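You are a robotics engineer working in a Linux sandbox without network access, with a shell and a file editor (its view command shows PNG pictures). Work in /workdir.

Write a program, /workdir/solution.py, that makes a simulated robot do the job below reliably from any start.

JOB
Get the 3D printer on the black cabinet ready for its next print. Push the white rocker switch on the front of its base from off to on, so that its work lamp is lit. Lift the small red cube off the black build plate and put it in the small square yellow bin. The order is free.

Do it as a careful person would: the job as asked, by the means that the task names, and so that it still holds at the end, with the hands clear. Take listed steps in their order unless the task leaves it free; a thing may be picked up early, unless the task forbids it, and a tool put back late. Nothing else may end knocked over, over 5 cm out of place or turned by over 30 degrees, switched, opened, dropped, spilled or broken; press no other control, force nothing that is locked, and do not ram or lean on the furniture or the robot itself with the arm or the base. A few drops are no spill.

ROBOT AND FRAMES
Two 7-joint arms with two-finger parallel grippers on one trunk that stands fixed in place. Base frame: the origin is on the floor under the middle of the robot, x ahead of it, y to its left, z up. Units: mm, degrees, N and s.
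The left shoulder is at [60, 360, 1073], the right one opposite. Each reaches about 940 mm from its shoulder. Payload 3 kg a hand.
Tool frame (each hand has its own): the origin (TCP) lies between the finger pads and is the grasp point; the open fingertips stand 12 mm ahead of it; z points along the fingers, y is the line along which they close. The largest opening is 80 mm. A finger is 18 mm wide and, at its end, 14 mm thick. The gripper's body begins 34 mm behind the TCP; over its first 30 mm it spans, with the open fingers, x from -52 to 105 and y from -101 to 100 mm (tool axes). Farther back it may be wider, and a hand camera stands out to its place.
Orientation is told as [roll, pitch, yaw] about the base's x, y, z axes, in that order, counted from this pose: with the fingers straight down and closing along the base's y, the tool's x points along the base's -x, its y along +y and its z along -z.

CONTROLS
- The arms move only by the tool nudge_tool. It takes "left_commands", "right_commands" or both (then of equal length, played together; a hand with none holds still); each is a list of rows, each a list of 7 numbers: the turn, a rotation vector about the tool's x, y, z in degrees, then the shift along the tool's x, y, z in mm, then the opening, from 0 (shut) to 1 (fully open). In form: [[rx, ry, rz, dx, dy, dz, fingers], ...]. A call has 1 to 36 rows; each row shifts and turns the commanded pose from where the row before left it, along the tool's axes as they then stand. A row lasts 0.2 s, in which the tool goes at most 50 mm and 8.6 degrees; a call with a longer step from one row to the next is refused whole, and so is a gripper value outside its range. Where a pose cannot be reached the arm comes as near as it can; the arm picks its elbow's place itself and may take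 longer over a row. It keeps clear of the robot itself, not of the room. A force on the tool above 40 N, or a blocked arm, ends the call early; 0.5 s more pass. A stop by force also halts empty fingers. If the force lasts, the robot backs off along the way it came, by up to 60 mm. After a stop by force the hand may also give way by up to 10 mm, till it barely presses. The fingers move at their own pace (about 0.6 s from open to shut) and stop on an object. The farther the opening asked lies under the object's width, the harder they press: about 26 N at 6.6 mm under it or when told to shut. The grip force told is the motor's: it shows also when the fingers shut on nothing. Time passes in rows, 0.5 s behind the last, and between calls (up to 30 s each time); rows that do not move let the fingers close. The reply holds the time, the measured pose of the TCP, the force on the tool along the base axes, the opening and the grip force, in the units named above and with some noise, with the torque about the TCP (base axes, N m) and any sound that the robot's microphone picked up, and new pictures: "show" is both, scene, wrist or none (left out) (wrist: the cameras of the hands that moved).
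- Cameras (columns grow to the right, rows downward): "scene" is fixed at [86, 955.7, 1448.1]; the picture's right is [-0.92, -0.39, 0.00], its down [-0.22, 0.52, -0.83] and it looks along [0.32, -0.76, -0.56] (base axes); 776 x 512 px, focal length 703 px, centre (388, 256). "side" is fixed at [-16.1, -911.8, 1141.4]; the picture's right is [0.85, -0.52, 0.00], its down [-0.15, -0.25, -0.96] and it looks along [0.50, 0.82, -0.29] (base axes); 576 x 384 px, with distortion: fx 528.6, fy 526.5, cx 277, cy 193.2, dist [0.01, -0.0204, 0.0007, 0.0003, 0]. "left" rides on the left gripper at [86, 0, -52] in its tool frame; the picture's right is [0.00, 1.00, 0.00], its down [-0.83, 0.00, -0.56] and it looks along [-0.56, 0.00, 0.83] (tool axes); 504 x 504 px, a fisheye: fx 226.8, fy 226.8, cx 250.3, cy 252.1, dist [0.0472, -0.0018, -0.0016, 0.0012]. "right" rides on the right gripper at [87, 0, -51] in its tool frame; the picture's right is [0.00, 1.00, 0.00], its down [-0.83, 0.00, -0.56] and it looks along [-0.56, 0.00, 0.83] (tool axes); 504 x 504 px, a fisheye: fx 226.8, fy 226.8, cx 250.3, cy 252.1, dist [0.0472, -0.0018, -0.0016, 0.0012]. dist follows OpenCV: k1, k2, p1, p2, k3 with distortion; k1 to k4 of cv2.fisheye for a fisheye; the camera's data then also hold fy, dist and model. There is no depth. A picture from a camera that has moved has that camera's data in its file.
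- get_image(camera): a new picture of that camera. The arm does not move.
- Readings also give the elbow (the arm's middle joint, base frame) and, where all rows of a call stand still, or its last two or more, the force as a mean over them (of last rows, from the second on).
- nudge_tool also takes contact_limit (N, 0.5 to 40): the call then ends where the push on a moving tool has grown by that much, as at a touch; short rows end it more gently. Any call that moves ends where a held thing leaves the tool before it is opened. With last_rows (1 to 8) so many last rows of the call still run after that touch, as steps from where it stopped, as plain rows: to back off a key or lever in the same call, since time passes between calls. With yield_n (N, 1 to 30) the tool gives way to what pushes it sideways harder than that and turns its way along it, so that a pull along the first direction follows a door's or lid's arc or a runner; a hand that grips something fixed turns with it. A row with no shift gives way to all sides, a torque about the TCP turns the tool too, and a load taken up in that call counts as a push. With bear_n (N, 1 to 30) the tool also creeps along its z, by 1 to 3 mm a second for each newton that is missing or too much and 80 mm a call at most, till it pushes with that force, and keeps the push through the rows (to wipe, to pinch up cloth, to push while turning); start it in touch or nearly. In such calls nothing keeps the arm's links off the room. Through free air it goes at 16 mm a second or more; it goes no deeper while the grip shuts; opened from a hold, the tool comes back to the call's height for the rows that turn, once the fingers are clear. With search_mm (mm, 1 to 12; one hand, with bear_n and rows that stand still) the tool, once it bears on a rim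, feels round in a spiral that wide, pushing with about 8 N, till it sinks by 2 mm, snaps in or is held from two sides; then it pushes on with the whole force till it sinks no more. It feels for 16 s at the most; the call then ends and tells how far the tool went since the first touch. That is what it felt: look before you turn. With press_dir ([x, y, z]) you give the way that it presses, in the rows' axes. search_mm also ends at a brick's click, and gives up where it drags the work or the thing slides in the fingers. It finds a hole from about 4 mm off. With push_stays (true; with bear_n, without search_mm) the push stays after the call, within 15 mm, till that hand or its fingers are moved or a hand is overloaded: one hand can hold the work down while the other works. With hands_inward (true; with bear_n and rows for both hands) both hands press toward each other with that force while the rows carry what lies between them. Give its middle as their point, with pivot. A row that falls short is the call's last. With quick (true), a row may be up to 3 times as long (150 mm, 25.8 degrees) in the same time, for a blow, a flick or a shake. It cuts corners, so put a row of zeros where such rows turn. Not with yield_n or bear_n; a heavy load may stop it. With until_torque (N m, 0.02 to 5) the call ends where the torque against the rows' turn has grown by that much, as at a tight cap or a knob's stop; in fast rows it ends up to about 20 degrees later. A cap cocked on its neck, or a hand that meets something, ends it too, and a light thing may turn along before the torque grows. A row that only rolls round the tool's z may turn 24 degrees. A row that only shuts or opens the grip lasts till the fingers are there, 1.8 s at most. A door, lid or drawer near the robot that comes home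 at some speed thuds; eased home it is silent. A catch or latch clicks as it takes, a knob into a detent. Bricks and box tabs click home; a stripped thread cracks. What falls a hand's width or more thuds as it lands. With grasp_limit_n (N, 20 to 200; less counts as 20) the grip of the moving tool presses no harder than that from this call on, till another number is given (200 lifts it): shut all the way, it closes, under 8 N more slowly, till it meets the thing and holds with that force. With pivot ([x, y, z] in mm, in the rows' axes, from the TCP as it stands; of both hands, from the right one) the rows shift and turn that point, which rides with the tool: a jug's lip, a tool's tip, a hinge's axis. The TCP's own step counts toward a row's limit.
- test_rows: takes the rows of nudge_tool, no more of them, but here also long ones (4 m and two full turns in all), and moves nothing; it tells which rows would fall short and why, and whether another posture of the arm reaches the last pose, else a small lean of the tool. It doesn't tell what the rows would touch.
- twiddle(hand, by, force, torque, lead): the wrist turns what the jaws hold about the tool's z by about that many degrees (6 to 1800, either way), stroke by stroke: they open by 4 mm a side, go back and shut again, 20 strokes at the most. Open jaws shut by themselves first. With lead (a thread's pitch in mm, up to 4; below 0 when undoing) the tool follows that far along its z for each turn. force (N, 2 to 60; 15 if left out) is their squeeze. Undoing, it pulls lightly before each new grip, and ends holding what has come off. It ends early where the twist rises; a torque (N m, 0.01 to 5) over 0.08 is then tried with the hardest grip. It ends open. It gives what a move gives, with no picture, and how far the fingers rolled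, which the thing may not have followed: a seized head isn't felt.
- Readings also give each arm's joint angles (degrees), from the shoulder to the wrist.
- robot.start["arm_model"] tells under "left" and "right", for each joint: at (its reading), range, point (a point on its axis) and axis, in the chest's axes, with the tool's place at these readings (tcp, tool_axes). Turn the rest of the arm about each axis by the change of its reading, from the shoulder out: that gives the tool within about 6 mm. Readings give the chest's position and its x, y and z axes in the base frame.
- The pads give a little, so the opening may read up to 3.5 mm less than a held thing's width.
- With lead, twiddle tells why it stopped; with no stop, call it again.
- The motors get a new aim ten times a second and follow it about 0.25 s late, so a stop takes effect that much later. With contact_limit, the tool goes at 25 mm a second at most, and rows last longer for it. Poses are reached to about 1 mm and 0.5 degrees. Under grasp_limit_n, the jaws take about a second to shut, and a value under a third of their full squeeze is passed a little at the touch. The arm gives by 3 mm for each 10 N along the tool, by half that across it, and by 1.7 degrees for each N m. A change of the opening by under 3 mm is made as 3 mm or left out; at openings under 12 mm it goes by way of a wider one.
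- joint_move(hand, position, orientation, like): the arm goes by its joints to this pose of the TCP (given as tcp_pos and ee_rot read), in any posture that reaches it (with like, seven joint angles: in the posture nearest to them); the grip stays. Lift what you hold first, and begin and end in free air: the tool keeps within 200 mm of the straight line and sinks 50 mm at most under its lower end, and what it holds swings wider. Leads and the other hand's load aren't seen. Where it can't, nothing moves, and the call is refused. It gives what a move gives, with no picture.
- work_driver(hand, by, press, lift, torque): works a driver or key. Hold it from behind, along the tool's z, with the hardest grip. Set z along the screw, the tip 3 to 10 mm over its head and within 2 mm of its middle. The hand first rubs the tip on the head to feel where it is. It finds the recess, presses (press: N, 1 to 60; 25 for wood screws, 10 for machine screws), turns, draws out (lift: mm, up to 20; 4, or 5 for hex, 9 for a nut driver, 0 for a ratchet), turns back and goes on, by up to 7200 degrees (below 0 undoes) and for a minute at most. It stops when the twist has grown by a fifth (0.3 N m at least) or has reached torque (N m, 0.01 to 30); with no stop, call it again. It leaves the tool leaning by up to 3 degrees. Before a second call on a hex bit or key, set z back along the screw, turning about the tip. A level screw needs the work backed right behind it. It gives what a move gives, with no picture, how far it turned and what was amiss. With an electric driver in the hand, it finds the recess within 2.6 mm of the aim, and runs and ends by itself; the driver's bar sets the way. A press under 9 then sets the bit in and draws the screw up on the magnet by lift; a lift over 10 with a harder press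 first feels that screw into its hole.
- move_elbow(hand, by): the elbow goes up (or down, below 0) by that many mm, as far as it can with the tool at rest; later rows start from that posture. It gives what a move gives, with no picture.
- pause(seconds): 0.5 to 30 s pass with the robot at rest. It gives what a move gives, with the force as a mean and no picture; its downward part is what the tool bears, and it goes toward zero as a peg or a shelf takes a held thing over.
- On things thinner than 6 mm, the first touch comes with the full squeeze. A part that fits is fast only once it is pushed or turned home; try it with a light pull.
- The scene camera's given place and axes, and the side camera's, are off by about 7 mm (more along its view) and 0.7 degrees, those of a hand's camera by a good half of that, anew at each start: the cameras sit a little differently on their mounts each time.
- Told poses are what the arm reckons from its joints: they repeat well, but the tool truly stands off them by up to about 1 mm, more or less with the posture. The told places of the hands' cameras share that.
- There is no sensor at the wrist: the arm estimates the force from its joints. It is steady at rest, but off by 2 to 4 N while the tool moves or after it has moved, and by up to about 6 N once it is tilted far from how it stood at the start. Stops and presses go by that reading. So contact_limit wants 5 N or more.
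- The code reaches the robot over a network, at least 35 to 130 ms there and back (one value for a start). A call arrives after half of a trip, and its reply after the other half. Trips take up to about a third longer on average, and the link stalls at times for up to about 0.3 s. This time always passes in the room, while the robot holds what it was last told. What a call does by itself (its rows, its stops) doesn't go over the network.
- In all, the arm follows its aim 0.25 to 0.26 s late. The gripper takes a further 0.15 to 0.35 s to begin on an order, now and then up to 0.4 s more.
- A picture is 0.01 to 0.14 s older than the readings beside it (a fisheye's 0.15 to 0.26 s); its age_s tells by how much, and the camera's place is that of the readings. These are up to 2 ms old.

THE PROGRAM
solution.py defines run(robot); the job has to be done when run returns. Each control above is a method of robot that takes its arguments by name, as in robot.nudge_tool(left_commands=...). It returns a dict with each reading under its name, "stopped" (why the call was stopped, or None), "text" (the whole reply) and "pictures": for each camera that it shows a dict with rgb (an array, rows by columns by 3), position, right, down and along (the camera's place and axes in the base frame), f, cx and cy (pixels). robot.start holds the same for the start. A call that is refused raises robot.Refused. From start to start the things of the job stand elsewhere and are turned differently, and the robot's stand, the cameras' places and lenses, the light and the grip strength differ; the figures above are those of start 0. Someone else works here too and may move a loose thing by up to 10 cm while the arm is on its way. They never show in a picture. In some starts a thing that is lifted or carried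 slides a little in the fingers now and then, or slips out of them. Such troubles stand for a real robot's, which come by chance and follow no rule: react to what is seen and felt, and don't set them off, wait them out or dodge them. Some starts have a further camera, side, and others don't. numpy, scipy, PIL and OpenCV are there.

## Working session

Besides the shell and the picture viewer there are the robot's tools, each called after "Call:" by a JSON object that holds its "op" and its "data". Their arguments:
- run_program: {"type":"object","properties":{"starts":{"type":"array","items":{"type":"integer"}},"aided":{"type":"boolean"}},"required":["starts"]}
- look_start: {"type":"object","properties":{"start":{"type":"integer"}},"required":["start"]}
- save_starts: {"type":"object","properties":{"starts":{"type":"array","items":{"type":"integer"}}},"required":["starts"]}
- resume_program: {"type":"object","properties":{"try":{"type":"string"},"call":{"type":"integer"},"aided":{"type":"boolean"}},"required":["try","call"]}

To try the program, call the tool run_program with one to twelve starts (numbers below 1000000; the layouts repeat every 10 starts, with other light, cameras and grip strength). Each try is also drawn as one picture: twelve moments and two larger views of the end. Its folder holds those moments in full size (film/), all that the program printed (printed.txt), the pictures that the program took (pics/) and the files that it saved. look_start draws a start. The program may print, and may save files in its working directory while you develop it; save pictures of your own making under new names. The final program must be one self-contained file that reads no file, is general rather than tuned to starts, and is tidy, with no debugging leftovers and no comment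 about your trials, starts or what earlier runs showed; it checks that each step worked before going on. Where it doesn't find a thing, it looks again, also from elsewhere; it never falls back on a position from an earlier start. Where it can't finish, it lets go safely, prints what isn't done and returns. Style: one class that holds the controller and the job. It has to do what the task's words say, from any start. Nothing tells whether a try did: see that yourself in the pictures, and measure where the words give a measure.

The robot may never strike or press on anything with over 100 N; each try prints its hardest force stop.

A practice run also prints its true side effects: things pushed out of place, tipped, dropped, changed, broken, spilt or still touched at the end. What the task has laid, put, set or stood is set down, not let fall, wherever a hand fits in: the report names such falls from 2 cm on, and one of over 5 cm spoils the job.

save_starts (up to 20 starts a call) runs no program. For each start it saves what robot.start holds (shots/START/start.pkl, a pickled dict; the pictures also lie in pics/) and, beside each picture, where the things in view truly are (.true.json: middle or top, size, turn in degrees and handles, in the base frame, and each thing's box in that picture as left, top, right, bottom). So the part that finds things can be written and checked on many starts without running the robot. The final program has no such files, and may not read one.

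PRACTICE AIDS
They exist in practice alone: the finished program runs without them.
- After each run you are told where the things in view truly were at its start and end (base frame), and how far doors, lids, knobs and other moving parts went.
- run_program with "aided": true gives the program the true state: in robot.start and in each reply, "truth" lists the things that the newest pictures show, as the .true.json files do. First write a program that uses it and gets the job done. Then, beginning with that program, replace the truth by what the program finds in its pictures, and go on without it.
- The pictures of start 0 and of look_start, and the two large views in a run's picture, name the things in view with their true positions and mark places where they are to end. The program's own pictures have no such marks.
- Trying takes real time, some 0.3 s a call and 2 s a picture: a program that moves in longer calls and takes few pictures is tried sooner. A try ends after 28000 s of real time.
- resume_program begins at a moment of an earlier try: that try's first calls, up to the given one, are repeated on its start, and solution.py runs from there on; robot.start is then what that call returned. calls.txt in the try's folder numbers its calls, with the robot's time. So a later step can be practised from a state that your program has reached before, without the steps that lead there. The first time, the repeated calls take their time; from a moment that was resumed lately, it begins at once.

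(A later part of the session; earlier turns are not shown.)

Call:
{"op": "run_program", "data": {"starts": [20,21,22,23,24,25,28,29], "aided": true}}

```text
start 20: the program ran to its end; ended at 164 s after 126 calls; force stops 2, the hardest at 40 N; side effects: none; picture: runs/021_start20/film.png
truly, at the start (base frame, mm): three-d printer light switch middle [575.0, -150.0, 651.0], turned to -12.0 degrees (shut -12.0, open 12.0); test cube middle [763.0, -20.0, 747.0], turned -90.0 degrees; printed bin middle [523.0, 334.0, 620.0], turned 85.0 degrees; filament feed tube middle [744.0, -302.0, 1018.0]; print head cable middle [727.0, 25.0, 905.0]; print head middle [716.0, -170.0, 831.0], slid to -0.0 (shut -14.0, open 280.0); filament dryer dry button middle [721.0, -397.0, 812.0], slid to -0.0 (shut 0.0, open 3.0); printer gantry middle [787.0, 58.0, 814.0], slid to -0.0 (shut -16.0, open 240.0); three-d printer power switch middle [650.0, 186.0, 646.0], turned to 12.0 degrees (shut -12.0, open 12.0); black camera lead middle [734.0, 269.0, 642.0]; filament spool middle [885.0, -412.0, 879.0], turned -172.0 degrees; orange camera lead middle [733.0, 267.0, 634.0]; filament dryer heat dial middle [716.0, -557.0, 812.0], turned to 0.0 degrees (shut 0.0, open 120.0); three-d printer file button middle [596.0, -274.0, 665.0], slid to -0.0 (shut 0.0, open 3.0); three-d printer print button middle [596.0, -236.0, 665.0], slid to -0.0 (shut 0.0, open 3.0); tied coil of cable middle [729.0, 272.0, 607.0], turned -86.0 degrees
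truly, at the end (base frame, mm): three-d printer light switch middle [577.0, -150.0, 651.0], turned to 12.0 degrees (shut -12.0, open 12.0); test cube middle [524.0, 333.0, 616.0], turned -139.0 degrees; printed bin middle [523.0, 334.0, 620.0], turned 86.0 degrees; soldering mat middle [455.0, -558.0, 763.0], turned -89.0 degrees; filament feed tube middle [744.0, -302.0, 1018.0]; magnetic hook middle [327.0, -430.0, 651.0], turned -90.0 degrees; filament dryer dry button middle [721.0, -397.0, 812.0], slid to -0.0 (shut 0.0, open 3.0); magnetic hook middle [363.0, -386.0, 621.0], turned 180.0 degrees; print head middle [716.0, -170.0, 831.0], slid to -0.0 (shut -14.0, open 280.0); three-d printer file button middle [596.0, -274.0, 665.0], slid to -0.0 (shut 0.0, open 3.0); three-d printer purge button middle [578.0, -274.0, 649.0], slid to -0.0 (shut 0.0, open 3.0); three-d printer print button middle [596.0, -236.0, 665.0], slid to -0.0 (shut 0.0, open 3.0); masking tape roll middle [533.0, -350.0, 620.0], turned 60.0 degrees; three-d printer heat button middle [578.0, -236.0, 649.0], slid to -0.0 (shut 0.0, open 3.0); magnetic hook middle [327.0, -418.0, 596.0], turned -90.0 degrees; filament dryer heat dial middle [716.0, -557.0, 812.0], turned to 0.0 degrees (shut 0.0, open 120.0)
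truly, parts that move: three-d printer light switch turns from -12 (shut) to 12 (open) degrees: -12 at the start, -12 to 12 on the way, 12 at the end; print head slides from -14 (shut) to 280 (open) mm: -0 at the start, -0 to -0 on the way, -0 at the end; filament dryer dry button slides from 0 (shut) to 3 (open) mm: -0 at the start, -0 to -0 on the way, -0 at the end; printer gantry slides from -16 (shut) to 240 (open) mm: -0 at the start, -0 to -0 on the way, -0 at the end; three-d printer power switch turns from -12 (shut) to 12 (open) degrees: 12 at the start, 12 to 12 on the way, 12 at the end; filament dryer heat dial turns from 0 (shut) to 120 (open) degrees: 0 at the start, 0 to 0 on the way, 0 at the end; three-d printer file button slides from 0 (shut) to 3 (open) mm: -0 at the start, -0 to -0 on the way, -0 at the end; three-d printer print button slides from 0 (shut) to 3 (open) mm: -0 at the start, -0 to -0 on the way, -0 at the end
Done.

start 21: the program crashed; ended at 37 s after 23 calls; force stops 0; side effects: none; picture: runs/021_start21/film.png
truly, at the start (base frame, mm): three-d printer light switch middle [575.0, -100.0, 651.0], turned to -12.0 degrees (shut -12.0, open 12.0); test cube middle [763.0, 30.0, 747.0], turned -90.0 degrees; printed bin middle [584.0, 305.0, 620.0], turned -18.0 degrees; filament feed tube middle [744.0, -252.0, 1018.0]; filament dryer dry button middle [721.0, -347.0, 812.0], slid to -0.0 (shut 0.0, open 3.0); print head middle [716.0, -120.0, 831.0], slid to -0.0 (shut -14.0, open 280.0); filament spool middle [885.0, -362.0, 879.0], turned -172.0 degrees; three-d printer file button middle [596.0, -224.0, 665.0], slid to -0.0 (shut 0.0, open 3.0); three-d printer print button middle [596.0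, -186.0, 665.0], slid to -0.0 (shut 0.0, open 3.0); filament dryer heat dial middle [716.0, -507.0, 812.0], turned to 0.0 degrees (shut 0.0, open 120.0); three-d printer purge button middle [578.0, -224.0, 649.0], slid to -0.0 (shut 0.0, open 3.0); filament spool middle [885.0, -442.0, 879.0], turned -172.0 degrees; three-d printer heat button middle [578.0, -186.0, 649.0], slid to -0.0 (shut 0.0, open 3.0); filament supply tube middle [896.0, -244.0, 753.0]; purge bin middle [725.0, -212.0, 660.0], turned -90.0 degrees; filament dryer lid middle [883.0, -482.0, 940.0], turned to -0.0 degrees (shut 0.0, open 95.0)
truly, at the end (base frame, mm): three-d printer light switch middle [577.0, -100.0, 651.0], turned to 12.0 degrees (shut -12.0, open 12.0); test cube middle [763.0, 30.0, 747.0], turned -90.0 degrees; printed bin middle [584.0, 305.0, 620.0], turned -18.0 degrees; print head cable middle [727.0, 75.0, 905.0]; soldering mat middle [455.0, -508.0, 763.0], turned -89.0 degrees; three-d printer belt knob middle [491.0, 34.0, 672.0], turned to 135.0 degrees (shut 0.0, open 270.0); printer gantry middle [787.0, 108.0, 814.0], slid to -0.0 (shut -16.0, open 240.0); filament feed tube middle [744.0, -252.0, 1018.0]; magnetic hook middle [327.0, -380.0, 651.0], turned -90.0 degrees; three-d printer power switch middle [650.0, 236.0, 646.0], turned to 12.0 degrees (shut -12.0, open 12.0); filament dryer dry button middle [721.0, -347.0, 812.0], slid to -0.0 (shut 0.0, open 3.0); magnetic hook middle [363.0, -336.0, 621.0], turned 180.0 degrees; three-d printer file button middle [596.0, -224.0, 665.0], slid to -0.0 (shut 0.0, open 3.0); masking tape roll middle [533.0, -300.0, 620.0], turned 60.0 degrees; three-d printer purge button middle [578.0, -224.0, 649.0], slid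 to -0.0 (shut 0.0, open 3.0); filament dryer heat dial middle [716.0, -507.0, 812.0], turned to 0.0 degrees (shut 0.0, open 120.0)
truly, parts that move: three-d printer light switch turns from -12 (shut) to 12 (open) degrees: -12 at the start, -12 to 12 on the way, 12 at the end; filament dryer dry button slides from 0 (shut) to 3 (open) mm: -0 at the start, -0 to -0 on the way, -0 at the end; print head slides from -14 (shut) to 280 (open) mm: -0 at the start, -0 to -0 on the way, -0 at the end; three-d printer file button slides from 0 (shut) to 3 (open) mm: -0 at the start, -0 to -0 on the way, -0 at the end; three-d printer print button slides from 0 (shut) to 3 (open) mm: -0 at the start, -0 to -0 on the way, -0 at the end; filament dryer heat dial turns from 0 (shut) to 120 (open) degrees: 0 at the start, 0 to 0 on the way, 0 at the end; three-d printer purge button slides from 0 (shut) to 3 (open) mm: -0 at the start, -0 to -0 on the way, -0 at the end; three-d printer heat button slides from 0 (shut) to 3 (open) mm: -0 at the start, -0 to -0 on the way, -0 at the end
solution.py:795: RuntimeWarning: invalid value encountered in arccos
  if isinstance(v, np.ndarray): return np.round(v, 1).tolist() if v.ndim == 1 else "R%d/%d" % (np.degrees(np.arccos(-v[2, 2])).round(), np.degrees(np.arctan2(-v[0, 1], v[1, 1])).round()) if v.shape == (3, 3) else "arr"
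Traceback (most recent call last):
  File "solution.py", line 842, in run
    PrinterJob(_Spy(robot)).run()
    ~~~~~~~~~~~~~~~~~~~~~~~~~~~^^
  File "solution.py", line 776, in run
    self.attempt(self.withdraw, 2, "right")
    ~~~~~~~~~~~~^^^^^^^^^^^^^^^^^^^^^^^^^^^
  File "solution.py", line 760, in attempt
    if step(*arguments):
       ~~~~^^^^^^^^^^^^
  File "solution.py", line 804, in g
    r = f(self, *a, **k)
  File "solution.py", line 753, in withdraw
    return self.travel(hand, (rest, self.axes.T @ DOWN))
           ~~~~~~~~~~~^^^^^^^^^^^^^^^^^^^^^^^^^^^^^^^^^^
  File "solution.py", line 816, in g
    LOG.write(f"[{self.state['time_s']:.0f}] {name}{short(a)} -> {short(r)}{extra}\n"); LOG.flush()
                                                    ~~~~~^^^
  File "solution.py", line 796, in short
    if isinstance(v, (list, tuple)): return [short(x) for x in v][:4]
                                             ~~~~~^^^
  File "solution.py", line 796, in short
    if isinstance(v, (list, tuple)): return [short(x) for x in v][:4]
                                             ~~~~~^^^
  File "solution.py", line 795, in short
    if isinstance(v, np.ndarray): return np.round(v, 1).tolist() if v.ndim == 1 else "R%d/%d" % (np.degrees(np.arccos(-v[2, 2])).round(), np.degrees(np.arctan2(-v[0, 1], v[1, 1])).round()) if v.shape == (3, 3) else "arr"
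                                                                                     ~~~~~~~~~^~~~~~~~~~~~~~~~~~~~~~~~~~~~~~~~~~~~~~~~~~~~~~~~~~~~~~~~~~~~~~~~~~~~~~~~~~~~~~~~~~~~~~~~~~~~~~
ValueError: cannot convert float NaN to integer

start 22: the program crashed; ended at 36 s after 23 calls; force stops 0; side effects: none; picture: runs/021_start22/film.png
truly, at the start (base frame, mm): three-d printer light switch middle [575.0, -100.0, 651.0], turned to -12.0 degrees (shut -12.0, open 12.0); test cube middle [763.0, 30.0, 747.0], turned -90.0 degrees; printed bin middle [578.0, 340.0, 620.0], turned -114.0 degrees; filament feed tube middle [744.0, -252.0, 1018.0]; filament dryer dry button middle [721.0, -347.0, 812.0], slid to -0.0 (shut 0.0, open 3.0); print head middle [716.0, -120.0, 831.0], slid to -0.0 (shut -14.0, open 280.0); print head cable middle [727.0, 75.0, 905.0]; filament dryer heat dial middle [716.0, -507.0, 812.0], turned to 0.0 degrees (shut 0.0, open 120.0); filament spool middle [885.0, -362.0, 879.0], turned -172.0 degrees; three-d printer file button middle [596.0, -224.0, 665.0], slid to -0.0 (shut 0.0, open 3.0); three-d printer print button middle [596.0, -186.0, 665.0], slid to -0.0 (shut 0.0, open 3.0); three-d printer purge button middle [578.0, -224.0, 649.0], slid to -0.0 (shut 0.0, open 3.0); filament spool middle [885.0, -442.0, 879.0], turned -172.0 degrees; three-d printer heat button middle [578.0, -186.0, 649.0], slid to -0.0 (shut 0.0, open 3.0); printer gantry middle [787.0, 108.0, 814.0], slid to -0.0 (shut -16.0, open 240.0); filament dryer lid middle [883.0, -482.0, 940.0], turned to -0.0 degrees (shut 0.0, open 95.0)
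truly, at the end (base frame, mm): three-d printer light switch middle [577.0, -100.0, 651.0], turned to 12.0 degrees (shut -12.0, open 12.0); test cube middle [763.0, 30.0, 747.0], turned -90.0 degrees; printed bin middle [578.0, 340.0, 620.0], turned -114.0 degrees; print head cable middle [727.0, 75.0, 905.0]; soldering mat middle [455.0, -508.0, 763.0], turned -89.0 degrees; three-d printer belt knob middle [491.0, 34.0, 672.0], turned to 135.0 degrees (shut 0.0, open 270.0); filament feed tube middle [744.0, -252.0, 1018.0]; printer gantry middle [787.0, 108.0, 814.0], slid to -0.0 (shut -16.0, open 240.0); filament dryer dry button middle [721.0, -347.0, 812.0], slid to -0.0 (shut 0.0, open 3.0); three-d printer power switch middle [650.0, 236.0, 646.0], turned to 12.0 degrees (shut -12.0, open 12.0); magnetic hook middle [363.0, -336.0, 621.0], turned 180.0 degrees; three-d printer file button middle [596.0, -224.0, 665.0], slid to -0.0 (shut 0.0, open 3.0); masking tape roll middle [533.0, -300.0, 620.0], turned 60.0 degrees; filament dryer heat dial middle [716.0, -507.0, 812.0], turned to 0.0 degrees (shut 0.0, open 120.0); three-d printer purge button middle [578.0, -224.0, 649.0], slid to -0.0 (shut 0.0, open 3.0); three-d printer print button middle [596.0, -186.0, 665.0], slid to -0.0 (shut 0.0, open 3.0)
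truly, parts that move: three-d printer light switch turns from -12 (shut) to 12 (open) degrees: -12 at the start, -12 to 12 on the way, 12 at the end; filament dryer dry button slides from 0 (shut) to 3 (open) mm: -0 at the start, -0 to -0 on the way, -0 at the end; print head slides from -14 (shut) to 280 (open) mm: -0 at the start, -0 to -0 on the way, -0 at the end; filament dryer heat dial turns from 0 (shut) to 120 (open) degrees: 0 at the start, 0 to 0 on the way, 0 at the end; three-d printer file button slides from 0 (shut) to 3 (open) mm: -0 at the start, -0 to -0 on the way, -0 at the end; three-d printer print button slides from 0 (shut) to 3 (open) mm: -0 at the start, -0 to -0 on the way, -0 at the end; three-d printer purge button slides from 0 (shut) to 3 (open) mm: -0 at the start, -0 to -0 on the way, -0 at the end; three-d printer heat button slides from 0 (shut) to 3 (open) mm: -0 at the start, -0 to -0 on the way, -0 at the end
solution.py:795: RuntimeWarning: invalid value encountered in arccos
  if isinstance(v, np.ndarray): return np.round(v, 1).tolist() if v.ndim == 1 else "R%d/%d" % (np.degrees(np.arccos(-v[2, 2])).round(), np.degrees(np.arctan2(-v[0, 1], v[1, 1])).round()) if v.shape == (3, 3) else "arr"
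Traceback (most recent call last):
  File "solution.py", line 842, in run
    PrinterJob(_Spy(robot)).run()
    ~~~~~~~~~~~~~~~~~~~~~~~~~~~^^
  File "solution.py", line 776, in run
    self.attempt(self.withdraw, 2, "right")
    ~~~~~~~~~~~~^^^^^^^^^^^^^^^^^^^^^^^^^^^
  File "solution.py", line 760, in attempt
    if step(*arguments):
       ~~~~^^^^^^^^^^^^
  File "solution.py", line 804, in g
    r = f(self, *a, **k)
  File "solution.py", line 753, in withdraw
    return self.travel(hand, (rest, self.axes.T @ DOWN))
           ~~~~~~~~~~~^^^^^^^^^^^^^^^^^^^^^^^^^^^^^^^^^^
  File "solution.py", line 816, in g
    LOG.write(f"[{self.state['time_s']:.0f}] {name}{short(a)} -> {short(r)}{extra}\n"); LOG.flush()
                                                    ~~~~~^^^
  File "solution.py", line 796, in short
    if isinstance(v, (list, tuple)): return [short(x) for x in v][:4]
                                             ~~~~~^^^
  File "solution.py", line 796, in short
    if isinstance(v, (list, tuple)): return [short(x) for x in v][:4]
                                             ~~~~~^^^
  File "solution.py", line 795, in short
    if isinstance(v, np.ndarray): return np.round(v, 1).tolist() if v.ndim == 1 else "R%d/%d" % (np.degrees(np.arccos(-v[2, 2])).round(), np.degrees(np.arctan2(-v[0, 1], v[1, 1])).round()) if v.shape == (3, 3) else "arr"
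                                                                                     ~~~~~~~~~^~~~~~~~~~~~~~~~~~~~~~~~~~~~~~~~~~~~~~~~~~~~~~~~~~~~~~~~~~~~~~~~~~~~~~~~~~~~~~~~~~~~~~~~~~~~~~
ValueError: cannot convert float NaN to integer

start 23: the program ran to its end; ended at 114 s after 93 calls; force stops 0; side effects: none; picture: runs/021_start23/film.png
truly, at the start (base frame, mm): three-d printer light switch middle [575.0, -200.0, 651.0], turned to -12.0 degrees (shut -12.0, open 12.0); test cube middle [763.0, -70.0, 747.0], turned -90.0 degrees; printed bin middle [520.0, 284.0, 620.0], turned -6.0 degrees; print head middle [716.0, -220.0, 831.0], slid to -0.0 (shut -14.0, open 280.0); print head cable middle [727.0, -25.0, 905.0]; filament feed tube middle [744.0, -352.0, 1018.0]; printer gantry middle [787.0, 8.0, 814.0], slid to -0.0 (shut -16.0, open 240.0); three-d printer print button middle [596.0, -286.0, 665.0], slid to -0.0 (shut 0.0, open 3.0); three-d printer power switch middle [650.0, 136.0, 646.0], turned to 12.0 degrees (shut -12.0, open 12.0); three-d printer file button middle [596.0, -324.0, 665.0], slid to -0.0 (shut 0.0, open 3.0); three-d printer heat button middle [578.0, -286.0, 649.0], slid to -0.0 (shut 0.0, open 3.0); filament dryer dry button middle [721.0, -447.0, 812.0], slid to -0.0 (shut 0.0, open 3.0); three-d printer purge button middle [578.0, -324.0, 649.0], slid to -0.0 (shut 0.0, open 3.0); three-d printer belt knob middle [491.0, -66.0, 672.0], turned to 135.0 degrees (shut 0.0, open 270.0); black camera lead middle [734.0, 219.0, 642.0]; orange camera lead middle [733.0, 217.0, 634.0]
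truly, at the end (base frame, mm): three-d printer light switch middle [577.0, -200.0, 651.0], turned to 12.0 degrees (shut -12.0, open 12.0); test cube middle [528.0, 274.0, 616.0], turned -140.0 degrees; printed bin middle [520.0, 284.0, 620.0], turned -6.0 degrees; filament feed tube middle [744.0, -352.0, 1018.0]; soldering mat middle [455.0, -608.0, 763.0], turned -89.0 degrees; print head middle [716.0, -220.0, 831.0], slid to -0.0 (shut -14.0, open 280.0); magnetic hook middle [327.0, -480.0, 651.0], turned -90.0 degrees; three-d printer file button middle [596.0, -324.0, 665.0], slid to -0.0 (shut 0.0, open 3.0); filament dryer dry button middle [721.0, -447.0, 812.0], slid to -0.0 (shut 0.0, open 3.0); three-d printer print button middle [596.0, -286.0, 665.0], slid to -0.0 (shut 0.0, open 3.0); three-d printer purge button middle [578.0, -324.0, 649.0], slid to -0.0 (shut 0.0, open 3.0); three-d printer heat button middle [578.0, -286.0, 649.0], slid to -0.0 (shut 0.0, open 3.0); magnetic hook middle [363.0, -436.0, 621.0], turned -180.0 degrees; masking tape roll middle [533.0, -400.0, 620.0], turned 60.0 degrees; tape scrap middle [476.0, -237.0, 600.0], turned -15.0 degrees; magnetic hook middle [327.0, -468.0, 596.0], turned -90.0 degrees
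truly, parts that move: three-d printer light switch turns from -12 (shut) to 12 (open) degrees: -12 at the start, -12 to 12 on the way, 12 at the end; print head slides from -14 (shut) to 280 (open) mm: -0 at the start, -0 to -0 on the way, -0 at the end; printer gantry slides from -16 (shut) to 240 (open) mm: -0 at the start, -0 to -0 on the way, -0 at the end; three-d printer print button slides from 0 (shut) to 3 (open) mm: -0 at the start, -0 to -0 on the way, -0 at the end; three-d printer power switch turns from -12 (shut) to 12 (open) degrees: 12 at the start, 12 to 12 on the way, 12 at the end; three-d printer file button slides from 0 (shut) to 3 (open) mm: -0 at the start, -0 to -0 on the way, -0 at the end; three-d printer heat button slides from 0 (shut) to 3 (open) mm: -0 at the start, -0 to -0 on the way, -0 at the end; filament dryer dry button slides from 0 (shut) to 3 (open) mm: -0 at the start, -0 to -0 on the way, -0 at the end
move_cube: there is no clear way to the build plate
Done.

start 24: the program ran to its end; ended at 84 s after 65 calls; force stops 0; side effects: none; picture: runs/021_start24/film.png
truly, at the start (base frame, mm): three-d printer light switch middle [575.0, -200.0, 651.0], turned to -12.0 degrees (shut -12.0, open 12.0); test cube middle [763.0, -70.0, 747.0], turned -90.0 degrees; printed bin middle [606.0, 263.0, 620.0], turned -10.0 degrees; filament feed tube middle [744.0, -352.0, 1018.0]; filament dryer dry button middle [721.0, -447.0, 812.0], slid to -0.0 (shut 0.0, open 3.0); print head middle [716.0, -220.0, 831.0], slid to -0.0 (shut -14.0, open 280.0); print head cable middle [727.0, -25.0, 905.0]; filament dryer heat dial middle [716.0, -607.0, 812.0], turned to 0.0 degrees (shut 0.0, open 120.0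); filament spool middle [885.0, -462.0, 879.0], turned -172.0 degrees; three-d printer file button middle [596.0, -324.0, 665.0], slid to -0.0 (shut 0.0, open 3.0); three-d printer print button middle [596.0, -286.0, 665.0], slid to -0.0 (shut 0.0, open 3.0); soldering mat middle [455.0, -608.0, 763.0], turned -89.0 degrees; printer gantry middle [787.0, 8.0, 814.0], slid to -0.0 (shut -16.0, open 240.0); filament dryer lid middle [883.0, -582.0, 940.0], turned to -0.0 degrees (shut 0.0, open 95.0); filament spool middle [885.0, -542.0, 879.0], turned -172.0 degrees; three-d printer power switch middle [650.0, 136.0, 646.0], turned to 12.0 degrees (shut -12.0, open 12.0)
truly, at the end (base frame, mm): three-d printer light switch middle [577.0, -200.0, 651.0], turned to 12.0 degrees (shut -12.0, open 12.0); test cube middle [615.0, 257.0, 616.0], turned -141.0 degrees; printed bin middle [607.0, 263.0, 620.0], turned -10.0 degrees; filament feed tube middle [744.0, -352.0, 1018.0]; soldering mat middle [455.0, -608.0, 763.0], turned -89.0 degrees; print head middle [716.0, -220.0, 831.0], slid to -0.0 (shut -14.0, open 280.0); three-d printer file button middle [596.0, -324.0, 665.0], slid to -0.0 (shut 0.0, open 3.0); filament dryer dry button middle [721.0, -447.0, 812.0], slid to -0.0 (shut 0.0, open 3.0); three-d printer print button middle [596.0, -286.0, 665.0], slid to -0.0 (shut 0.0, open 3.0); three-d printer purge button middle [578.0, -324.0, 649.0], slid to -0.0 (shut 0.0, open 3.0); three-d printer heat button middle [578.0, -286.0, 649.0], slid to -0.0 (shut 0.0, open 3.0); magnetic hook middle [363.0, -436.0, 621.0], turned 180.0 degrees; masking tape roll middle [533.0, -400.0, 620.0], turned 60.0 degrees; tape scrap middle [476.0, -237.0, 600.0], turned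 -15.0 degrees; three-d printer belt knob middle [491.0, -66.0, 672.0], turned to 135.0 degrees (shut 0.0, open 270.0)
truly, parts that move: three-d printer light switch turns from -12 (shut) to 12 (open) degrees: -12 at the start, -12 to 12 on the way, 12 at the end; filament dryer dry button slides from 0 (shut) to 3 (open) mm: -0 at the start, -0 to -0 on the way, -0 at the end; print head slides from -14 (shut) to 280 (open) mm: -0 at the start, -0 to -0 on the way, -0 at the end; filament dryer heat dial turns from 0 (shut) to 120 (open) degrees: 0 at the start, 0 to 0 on the way, 0 at the end; three-d printer file button slides from 0 (shut) to 3 (open) mm: -0 at the start, -0 to -0 on the way, -0 at the end; three-d printer print button slides from 0 (shut) to 3 (open) mm: -0 at the start, -0 to -0 on the way, -0 at the end; printer gantry slides from -16 (shut) to 240 (open) mm: -0 at the start, -0 to -0 on the way, -0 at the end; filament dryer lid turns from 0 (shut) to 95 (open) degrees: -0 at the start, -0 to -0 on the way, -0 at the end
Done.

start 25: the program ran to its end; ended at 90 s after 74 calls; force stops 0; side effects: none; picture: runs/021_start25/film.png
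truly, at the start (base frame, mm): three-d printer light switch middle [575.0, -150.0, 651.0], turned to -12.0 degrees (shut -12.0, open 12.0); test cube middle [763.0, -20.0, 747.0], turned -90.0 degrees; printed bin middle [622.0, 322.0, 620.0], turned 95.0 degrees; print head middle [716.0, -170.0, 831.0], slid to -0.0 (shut -14.0, open 280.0); filament feed tube middle [744.0, -302.0, 1018.0]; print head cable middle [727.0, 25.0, 905.0]; filament dryer dry button middle [721.0, -397.0, 812.0], slid to -0.0 (shut 0.0, open 3.0); three-d printer print button middle [596.0, -236.0, 665.0], slid to -0.0 (shut 0.0, open 3.0); three-d printer file button middle [596.0, -274.0, 665.0], slid to -0.0 (shut 0.0, open 3.0); printer gantry middle [787.0, 58.0, 814.0], slid to -0.0 (shut -16.0, open 240.0); three-d printer heat button middle [578.0, -236.0, 649.0], slid to -0.0 (shut 0.0, open 3.0); three-d printer purge button middle [578.0, -274.0, 649.0], slid to -0.0 (shut 0.0, open 3.0); masking tape roll middle [533.0, -350.0, 620.0], turned 60.0 degrees; tape scrap middle [476.0, -187.0, 600.0], turned -15.0 degrees; three-d printer belt knob middle [491.0, -16.0, 672.0], turned to 135.0 degrees (shut 0.0, open 270.0); purge bin middle [725.0, -262.0, 660.0], turned -90.0 degrees
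truly, at the end (base frame, mm): three-d printer light switch middle [577.0, -150.0, 651.0], turned to 12.0 degrees (shut -12.0, open 12.0); test cube middle [634.0, 316.0, 616.0], turned -130.0 degrees; printed bin middle [623.0, 322.0, 620.0], turned 95.0 degrees; soldering mat middle [455.0, -558.0, 763.0], turned -89.0 degrees; filament feed tube middle [744.0, -302.0, 1018.0]; magnetic hook middle [327.0, -430.0, 651.0], turned -90.0 degrees; filament dryer dry button middle [721.0, -397.0, 812.0], slid to -0.0 (shut 0.0, open 3.0); magnetic hook middle [363.0, -386.0, 621.0], turned 180.0 degrees; print head middle [716.0, -170.0, 831.0], slid to -0.0 (shut -14.0, open 280.0); three-d printer file button middle [596.0, -274.0, 665.0], slid to -0.0 (shut 0.0, open 3.0); three-d printer purge button middle [578.0, -274.0, 649.0], slid to -0.0 (shut 0.0, open 3.0); three-d printer print button middle [596.0, -236.0, 665.0], slid to -0.0 (shut 0.0, open 3.0); masking tape roll middle [533.0, -350.0, 620.0], turned 60.0 degrees; three-d printer heat button middle [578.0, -236.0, 649.0], slid to -0.0 (shut 0.0, open 3.0); magnetic hook middle [327.0, -418.0, 596.0], turned -90.0 degrees; tape scrap middle [476.0, -187.0, 600.0], turned -15.0 degrees
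truly, parts that move: three-d printer light switch turns from -12 (shut) to 12 (open) degrees: -12 at the start, -12 to 12 on the way, 12 at the end; print head slides from -14 (shut) to 280 (open) mm: -0 at the start, -0 to -0 on the way, -0 at the end; filament dryer dry button slides from 0 (shut) to 3 (open) mm: -0 at the start, -0 to -0 on the way, -0 at the end; three-d printer print button slides from 0 (shut) to 3 (open) mm: -0 at the start, -0 to -0 on the way, -0 at the end; three-d printer file button slides from 0 (shut) to 3 (open) mm: -0 at the start, -0 to -0 on the way, -0 at the end; printer gantry slides from -16 (shut) to 240 (open) mm: -0 at the start, -0 to -0 on the way, -0 at the end; three-d printer heat button slides from 0 (shut) to 3 (open) mm: -0 at the start, -0 to -0 on the way, -0 at the end; three-d printer purge button slides from 0 (shut) to 3 (open) mm: -0 at the start, -0 to -0 on the way, -0 at the end
Done.

start 28: the program ran to its end; ended at 84 s after 68 calls; force stops 0; side effects: none; picture: runs/021_start28/film.png
truly, at the start (base frame, mm): three-d printer light switch middle [575.0, -150.0, 651.0], turned to -12.0 degrees (shut -12.0, open 12.0); test cube middle [763.0, -20.0, 747.0], turned -90.0 degrees; printed bin middle [540.0, 230.0, 620.0], turned -121.0 degrees; filament feed tube middle [744.0, -302.0, 1018.0]; filament dryer dry button middle [721.0, -397.0, 812.0], slid to -0.0 (shut 0.0, open 3.0); print head middle [716.0, -170.0, 831.0], slid to -0.0 (shut -14.0, open 280.0); three-d printer file button middle [596.0, -274.0, 665.0], slid to -0.0 (shut 0.0, open 3.0); print head cable middle [727.0, 25.0, 905.0]; filament dryer heat dial middle [716.0, -557.0, 812.0], turned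 to 0.0 degrees (shut 0.0, open 120.0); three-d printer print button middle [596.0, -236.0, 665.0], slid to -0.0 (shut 0.0, open 3.0); filament spool middle [885.0, -412.0, 879.0], turned -172.0 degrees; three-d printer purge button middle [578.0, -274.0, 649.0], slid to -0.0 (shut 0.0, open 3.0); three-d printer heat button middle [578.0, -236.0, 649.0], slid to -0.0 (shut 0.0, open 3.0); soldering mat middle [455.0, -558.0, 763.0], turned -89.0 degrees; filament spool middle [885.0, -492.0, 879.0], turned -172.0 degrees; masking tape roll middle [533.0, -350.0, 620.0], turned 60.0 degrees
truly, at the end (base frame, mm): three-d printer light switch middle [577.0, -150.0, 651.0], turned to 12.0 degrees (shut -12.0, open 12.0); test cube middle [545.0, 221.0, 616.0], turned -160.0 degrees; printed bin middle [540.0, 230.0, 620.0], turned -121.0 degrees; soldering mat middle [455.0, -558.0, 763.0], turned -89.0 degrees; filament feed tube middle [744.0, -302.0, 1018.0]; filament dryer dry button middle [721.0, -397.0, 812.0], slid to -0.0 (shut 0.0, open 3.0); three-d printer file button middle [596.0, -274.0, 665.0], slid to -0.0 (shut 0.0, open 3.0); print head middle [716.0, -170.0, 831.0], slid to -0.0 (shut -14.0, open 280.0); three-d printer purge button middle [578.0, -274.0, 649.0], slid to -0.0 (shut 0.0, open 3.0); three-d printer print button middle [596.0, -236.0, 665.0], slid to -0.0 (shut 0.0, open 3.0); masking tape roll middle [533.0, -350.0, 620.0], turned 60.0 degrees; three-d printer heat button middle [578.0, -236.0, 649.0], slid to -0.0 (shut 0.0, open 3.0); tape scrap middle [476.0, -187.0, 600.0], turned -15.0 degrees; filament dryer heat dial middle [716.0, -557.0, 812.0], turned to 0.0 degrees (shut 0.0, open 120.0)
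truly, parts that move: three-d printer light switch turns from -12 (shut) to 12 (open) degrees: -12 at the start, -12 to 12 on the way, 12 at the end; filament dryer dry button slides from 0 (shut) to 3 (open) mm: -0 at the start, -0 to -0 on the way, -0 at the end; print head slides from -14 (shut) to 280 (open) mm: -0 at the start, -0 to -0 on the way, -0 at the end; three-d printer file button slides from 0 (shut) to 3 (open) mm: -0 at the start, -0 to -0 on the way, -0 at the end; filament dryer heat dial turns from 0 (shut) to 120 (open) degrees: 0 at the start, 0 to 0 on the way, 0 at the end; three-d printer print button slides from 0 (shut) to 3 (open) mm: -0 at the start, -0 to -0 on the way, -0 at the end; three-d printer purge button slides from 0 (shut) to 3 (open) mm: -0 at the start, -0 to -0 on the way, -0 at the end; three-d printer heat button slides from 0 (shut) to 3 (open) mm: -0 at the start, -0 to -0 on the way, -0 at the end
Done.

start 29: the program ran to its end; ended at 135 s after 93 calls; force stops 1, the hardest at 40 N; side effects: none; picture: runs/021_start29/film.png
truly, at the start (base frame, mm): three-d printer light switch middle [575.0, -150.0, 651.0], turned to -12.0 degrees (shut -12.0, open 12.0); test cube middle [763.0, -20.0, 747.0], turned -90.0 degrees; printed bin middle [574.0, 256.0, 620.0], turned 94.0 degrees; print head middle [716.0, -170.0, 831.0], slid to -0.0 (shut -14.0, open 280.0); print head cable middle [727.0, 25.0, 905.0]; filament feed tube middle [744.0, -302.0, 1018.0]; filament dryer dry button middle [721.0, -397.0, 812.0], slid to -0.0 (shut 0.0, open 3.0); three-d printer print button middle [596.0, -236.0, 665.0], slid to -0.0 (shut 0.0, open 3.0); three-d printer file button middle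 [596.0, -274.0, 665.0], slid to -0.0 (shut 0.0, open 3.0); three-d printer heat button middle [578.0, -236.0, 649.0], slid to -0.0 (shut 0.0, open 3.0); three-d printer purge button middle [578.0, -274.0, 649.0], slid to -0.0 (shut 0.0, open 3.0); printer gantry middle [787.0, 58.0, 814.0], slid to -0.0 (shut -16.0, open 240.0); masking tape roll middle [533.0, -350.0, 620.0], turned 60.0 degrees; tape scrap middle [476.0, -187.0, 600.0], turned -15.0 degrees; three-d printer power switch middle [650.0, 186.0, 646.0], turned to 12.0 degrees (shut -12.0, open 12.0); three-d printer belt knob middle [491.0, -16.0, 672.0], turned to 135.0 degrees (shut 0.0, open 270.0)
truly, at the end (base frame, mm): three-d printer light switch middle [577.0, -150.0, 651.0], turned to 12.0 degrees (shut -12.0, open 12.0); test cube middle [614.0, 102.0, 692.0], turned -89.0 degrees; printed bin middle [574.0, 256.0, 620.0], turned 94.0 degrees; soldering mat middle [455.0, -558.0, 763.0], turned -89.0 degrees; filament feed tube middle [744.0, -302.0, 1018.0]; magnetic hook middle [327.0, -430.0, 651.0], turned -90.0 degrees; filament dryer dry button middle [721.0, -397.0, 812.0], slid to -0.0 (shut 0.0, open 3.0); magnetic hook middle [363.0, -386.0, 621.0], turned 180.0 degrees; three-d printer file button middle [596.0, -274.0, 665.0], slid to -0.0 (shut 0.0, open 3.0); print head middle [716.0, -170.0, 831.0], slid to -0.0 (shut -14.0, open 280.0); three-d printer purge button middle [578.0, -274.0, 649.0], slid to -0.0 (shut 0.0, open 3.0); three-d printer print button middle [596.0, -236.0, 665.0], slid to -0.0 (shut 0.0, open 3.0); masking tape roll middle [533.0, -350.0, 620.0], turned 60.0 degrees; three-d printer heat button middle [578.0, -236.0, 649.0], slid to -0.0 (shut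 0.0, open 3.0); magnetic hook middle [327.0, -418.0, 596.0], turned -90.0 degrees; tape scrap middle [476.0, -187.0, 600.0], turned -15.0 degrees
truly, parts that move: three-d printer light switch turns from -12 (shut) to 12 (open) degrees: -12 at the start, -12 to 12 on the way, 12 at the end; print head slides from -14 (shut) to 280 (open) mm: -0 at the start, -0 to -0 on the way, -0 at the end; filament dryer dry button slides from 0 (shut) to 3 (open) mm: -0 at the start, -0 to -0 on the way, -0 at the end; three-d printer print button slides from 0 (shut) to 3 (open) mm: -0 at the start, -0 to -0 on the way, -0 at the end; three-d printer file button slides from 0 (shut) to 3 (open) mm: -0 at the start, -0 to -0 on the way, -0 at the end; three-d printer heat button slides from 0 (shut) to 3 (open) mm: -0 at the start, -0 to -0 on the way, -0 at the end; three-d printer purge button slides from 0 (shut) to 3 (open) mm: -0 at the start, -0 to -0 on the way, -0 at the end; printer gantry slides from -16 (shut) to 240 (open) mm: -0 at the start, -0 to -0 on the way, -0 at the end
move_cube: the hand does not fit in over the bin
move_cube: the hand does not fit in over the bin
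move_cube: the hand does not fit in over the bin
move_cube: the hand does not fit in over the bin
move_cube: the hand does not fit in over the bin
move_cube: the hand does not fit in over the bin
move_cube: the hand does not fit in over the bin
move_cube: the hand does not fit in over the bin
move_cube: the hand does not fit in over the bin
move_cube: the hand does not fit in over the bin
move_cube: the hand does not fit in over the bin
move_cube: the hand does not fit in over the bin
move_cube: the hand does not fit in over the bin
move_cube: the hand does not fit in over the bin
move_cube: the hand does not fit in over the bin
move_cube: the hand does not fit in over the bin
move_cube: the hand does not fit in over the bin
move_cube: the hand does not fit in over the bin
move_cube: the hand does not fit in over the bin
Not done: the cube is not in the bin.
```

```bash
cd /workdir && wc -l job.py tail.py && cat tail.py && python sm.py 021
```

```text
  786 job.py
   58 tail.py
  844 total


# ---- development logging
def _trace():
    import functools
    np.set_printoptions(precision=1, suppress=True, linewidth=200)
    def short(v):
        if isinstance(v, dict): return v.get("name", "view")
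        if isinstance(v, np.ndarray): return np.round(v, 1).tolist() if v.ndim == 1 else "R%d/%d" % (np.degrees(np.arccos(-v[2, 2])).round(), np.degrees(np.arctan2(-v[0, 1], v[1, 1])).round()) if v.shape == (3, 3) else "arr"
        if isinstance(v, (list, tuple)): return [short(x) for x in v][:4]
        if isinstance(v, (float, np.floating)): return round(float(v), 2)
        return v
    def wrap(name):
        f = getattr(PrinterJob, name)
        @functools.wraps(f)
        def g(self, *a, **k):
            try:
                r = f(self, *a, **k)
            except Exception as e:
                LOG.write(f"[{self.state['time_s']:.0f}] {name}{short(a)} RAISED {e}\n"); LOG.flush(); raise
            extra = ""
            if name in ("feel", "set_gap", "lower"):
                h = a[0] if isinstance(a[0], str) else "left"
                extra = f" at {short(self.pose(h))} gap {self.state[h + '_finger_gap']} F {self.state[h + '_contact_force']}"
            if name in ("find_printer", "switch_lamp_on"): extra = f" origin {short(self.origin)} yaw {np.degrees(np.arctan2(self.axes[1, 0], self.axes[0, 0])):.2f}"
            if name in ("measure_bed", "slide_bed"): extra = f" bed {self.bed:.1f}"
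            if name == "calibrate": extra = f" {short(self.mount_error[a[0]])}"
            if name in ("find", "measure") and r is not None: extra = f" base {short(self.origin + self.axes @ r[:3])}"
            if name == "fit": a = a[1:]
            LOG.write(f"[{self.state['time_s']:.0f}] {name}{short(a)} -> {short(r)}{extra}\n"); LOG.flush()
            return r
        setattr(PrinterJob, name, g)
    for n in "calibrate find_printer fit_rocker switch_lamp_on find measure fit still_there travel feel set_gap pick bring_out slide_bed measure_bed place lower let_go move_cube put_down restore_bed withdraw candidates grip_is_firm way_out".split():
        wrap(n)
class _Spy:
    def __init__(s, r): s.r = r; s.last = None
    def __getattr__(s, n):
        f = getattr(s.r, n)
        if n not in ("nudge_tool", "get_image"): return f
        def g(**k):
            r = f(**k)
            if n == "nudge_tool":
                notes = [l for l in r["text"].split("\n") if l.strip() and not l.startswith(("left", "right", "chest", "time", "stop"))]
                if r["stopped"] or notes: LOG.write(f"      NUDGE {(r['stopped'] or '')[:110]} | {' / '.join(notes)[:160]}\n")
            t = r.get("truth")
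            if t:
                t = t["things"] if isinstance(t, dict) else t
                for x in t:
                    if x["name"] in ("test cube", "build plate", "print bed", "printed bin"):
                        v = (x["centre"], x.get("yaw"), x.get("now"))
                        if s.__dict__.setdefault("seen", {}).get(x["name"]) != v:
                            s.seen[x["name"]] = v; LOG.write(f"      TRUTH {x['name']} {v}\n")
            return r
        return g
def run(robot):
    PrinterJob(_Spy(robot)).run()
LOG = open("log.txt", "w")
_trace()
021_start20 press[-3.1, -130.2, 68.1] | orgTrue [577.4, -19.3, 599.8] yaw -0.00 | cube[767.5, -20.8, 746.7] | bed 72.3 | cube[693.7, -21.3, 746.7] | grasp R20/-2 False | firm=True | lower R10/-50 dz=1 gap 25.1 | cube[527.0, 328.8, 611.3] | FORCE | FORCE | bed 3.9
021_start21 press[-2.3, -129.5, 69.2] | orgTrue [575.9, 30.4, 600.2] yaw 0.19
021_start22 press[-2.4, -129.7, 69.2] | orgTrue [576.9, 30.5, 599.6] yaw -0.24
021_start23 press[-1.6, -130.0, 69.4] | orgTrue [574.9, -70.2, 600.2] yaw 0.73 | cube[765.3, -70.4, 747.1] | bed[75.0] RAISED there is no clear way to the build plate | ! there is no clear way to the build plate | cube[763.7, -70.3, 747.1] | grasp R53/1 False | firm=True | lower R0/-50 dz=1 gap 24.1 | BINMOVED | lower R0/-50 dz=1 gap 24.1 | cube[530.1, 271.7, 611.9]
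021_start24 press[-2.5, -130.2, 68.6] | orgTrue [580.2, -69.5, 600.1] yaw -1.80 | cube[768.0, -70.2, 747.0] | grasp R53/1 False | firm=True | lower R0/-50 dz=-3 gap 25.1 | cube[619.0, 254.9, 611.6]
021_start25 press[-3.1, -130.1, 69.3] | orgTrue [577.8, -20.8, 599.9] yaw -0.39 | cube[762.0, -18.4, 746.8] | grasp R53/1 False | firm=True | lower R0/-40 dz=2 gap 25.2 | cube[636.9, 313.9, 611.4]
021_start28 press[-2.9, -129.8, 68.7] | orgTrue [579.1, -20.1, 600.5] yaw -0.69 | cube[764.0, -19.3, 747.4] | grasp R53/4 False | firm=True | lower R0/-70 dz=-0 gap 25.0 | cube[546.3, 215.9, 612.2]
021_start29 press[-2.2, -129.6, 68.6] | orgTrue [575.5, -20.1, 600.5] yaw 0.43 | cube[765.9, -20.2, 747.4] | FORCE | bed 73.3 | cube[694.6, -21.5, 747.4] | grasp R20/1 False | firm=True | ! the hand does not fit in over the bin | ! the hand does not fit in over the bin | ! the hand does not fit in over the bin | ! the hand does not fit in over the bin | ! the hand does not fit in over the bin | ! the hand does not fit in over the bin | ! the hand does not fit in over the bin | ! the hand does not fit in over the bin | ! the hand does not fit in over the bin | ! the hand does not fit in over the bin | ! the hand does not fit in over the bin | ! the hand does not fit in over the bin | ! the hand does not fit in over the bin | ! the hand does not fit in over the bin | ! the hand does not fit in over the bin | ! the hand does not fit in over the bin | ! the hand does not fit in over the bin | ! the hand does not fit in over the bin | ! the hand does not fit in over the bin | lower R28/0 dz=0 gap 25.1 | bed 3.0
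```

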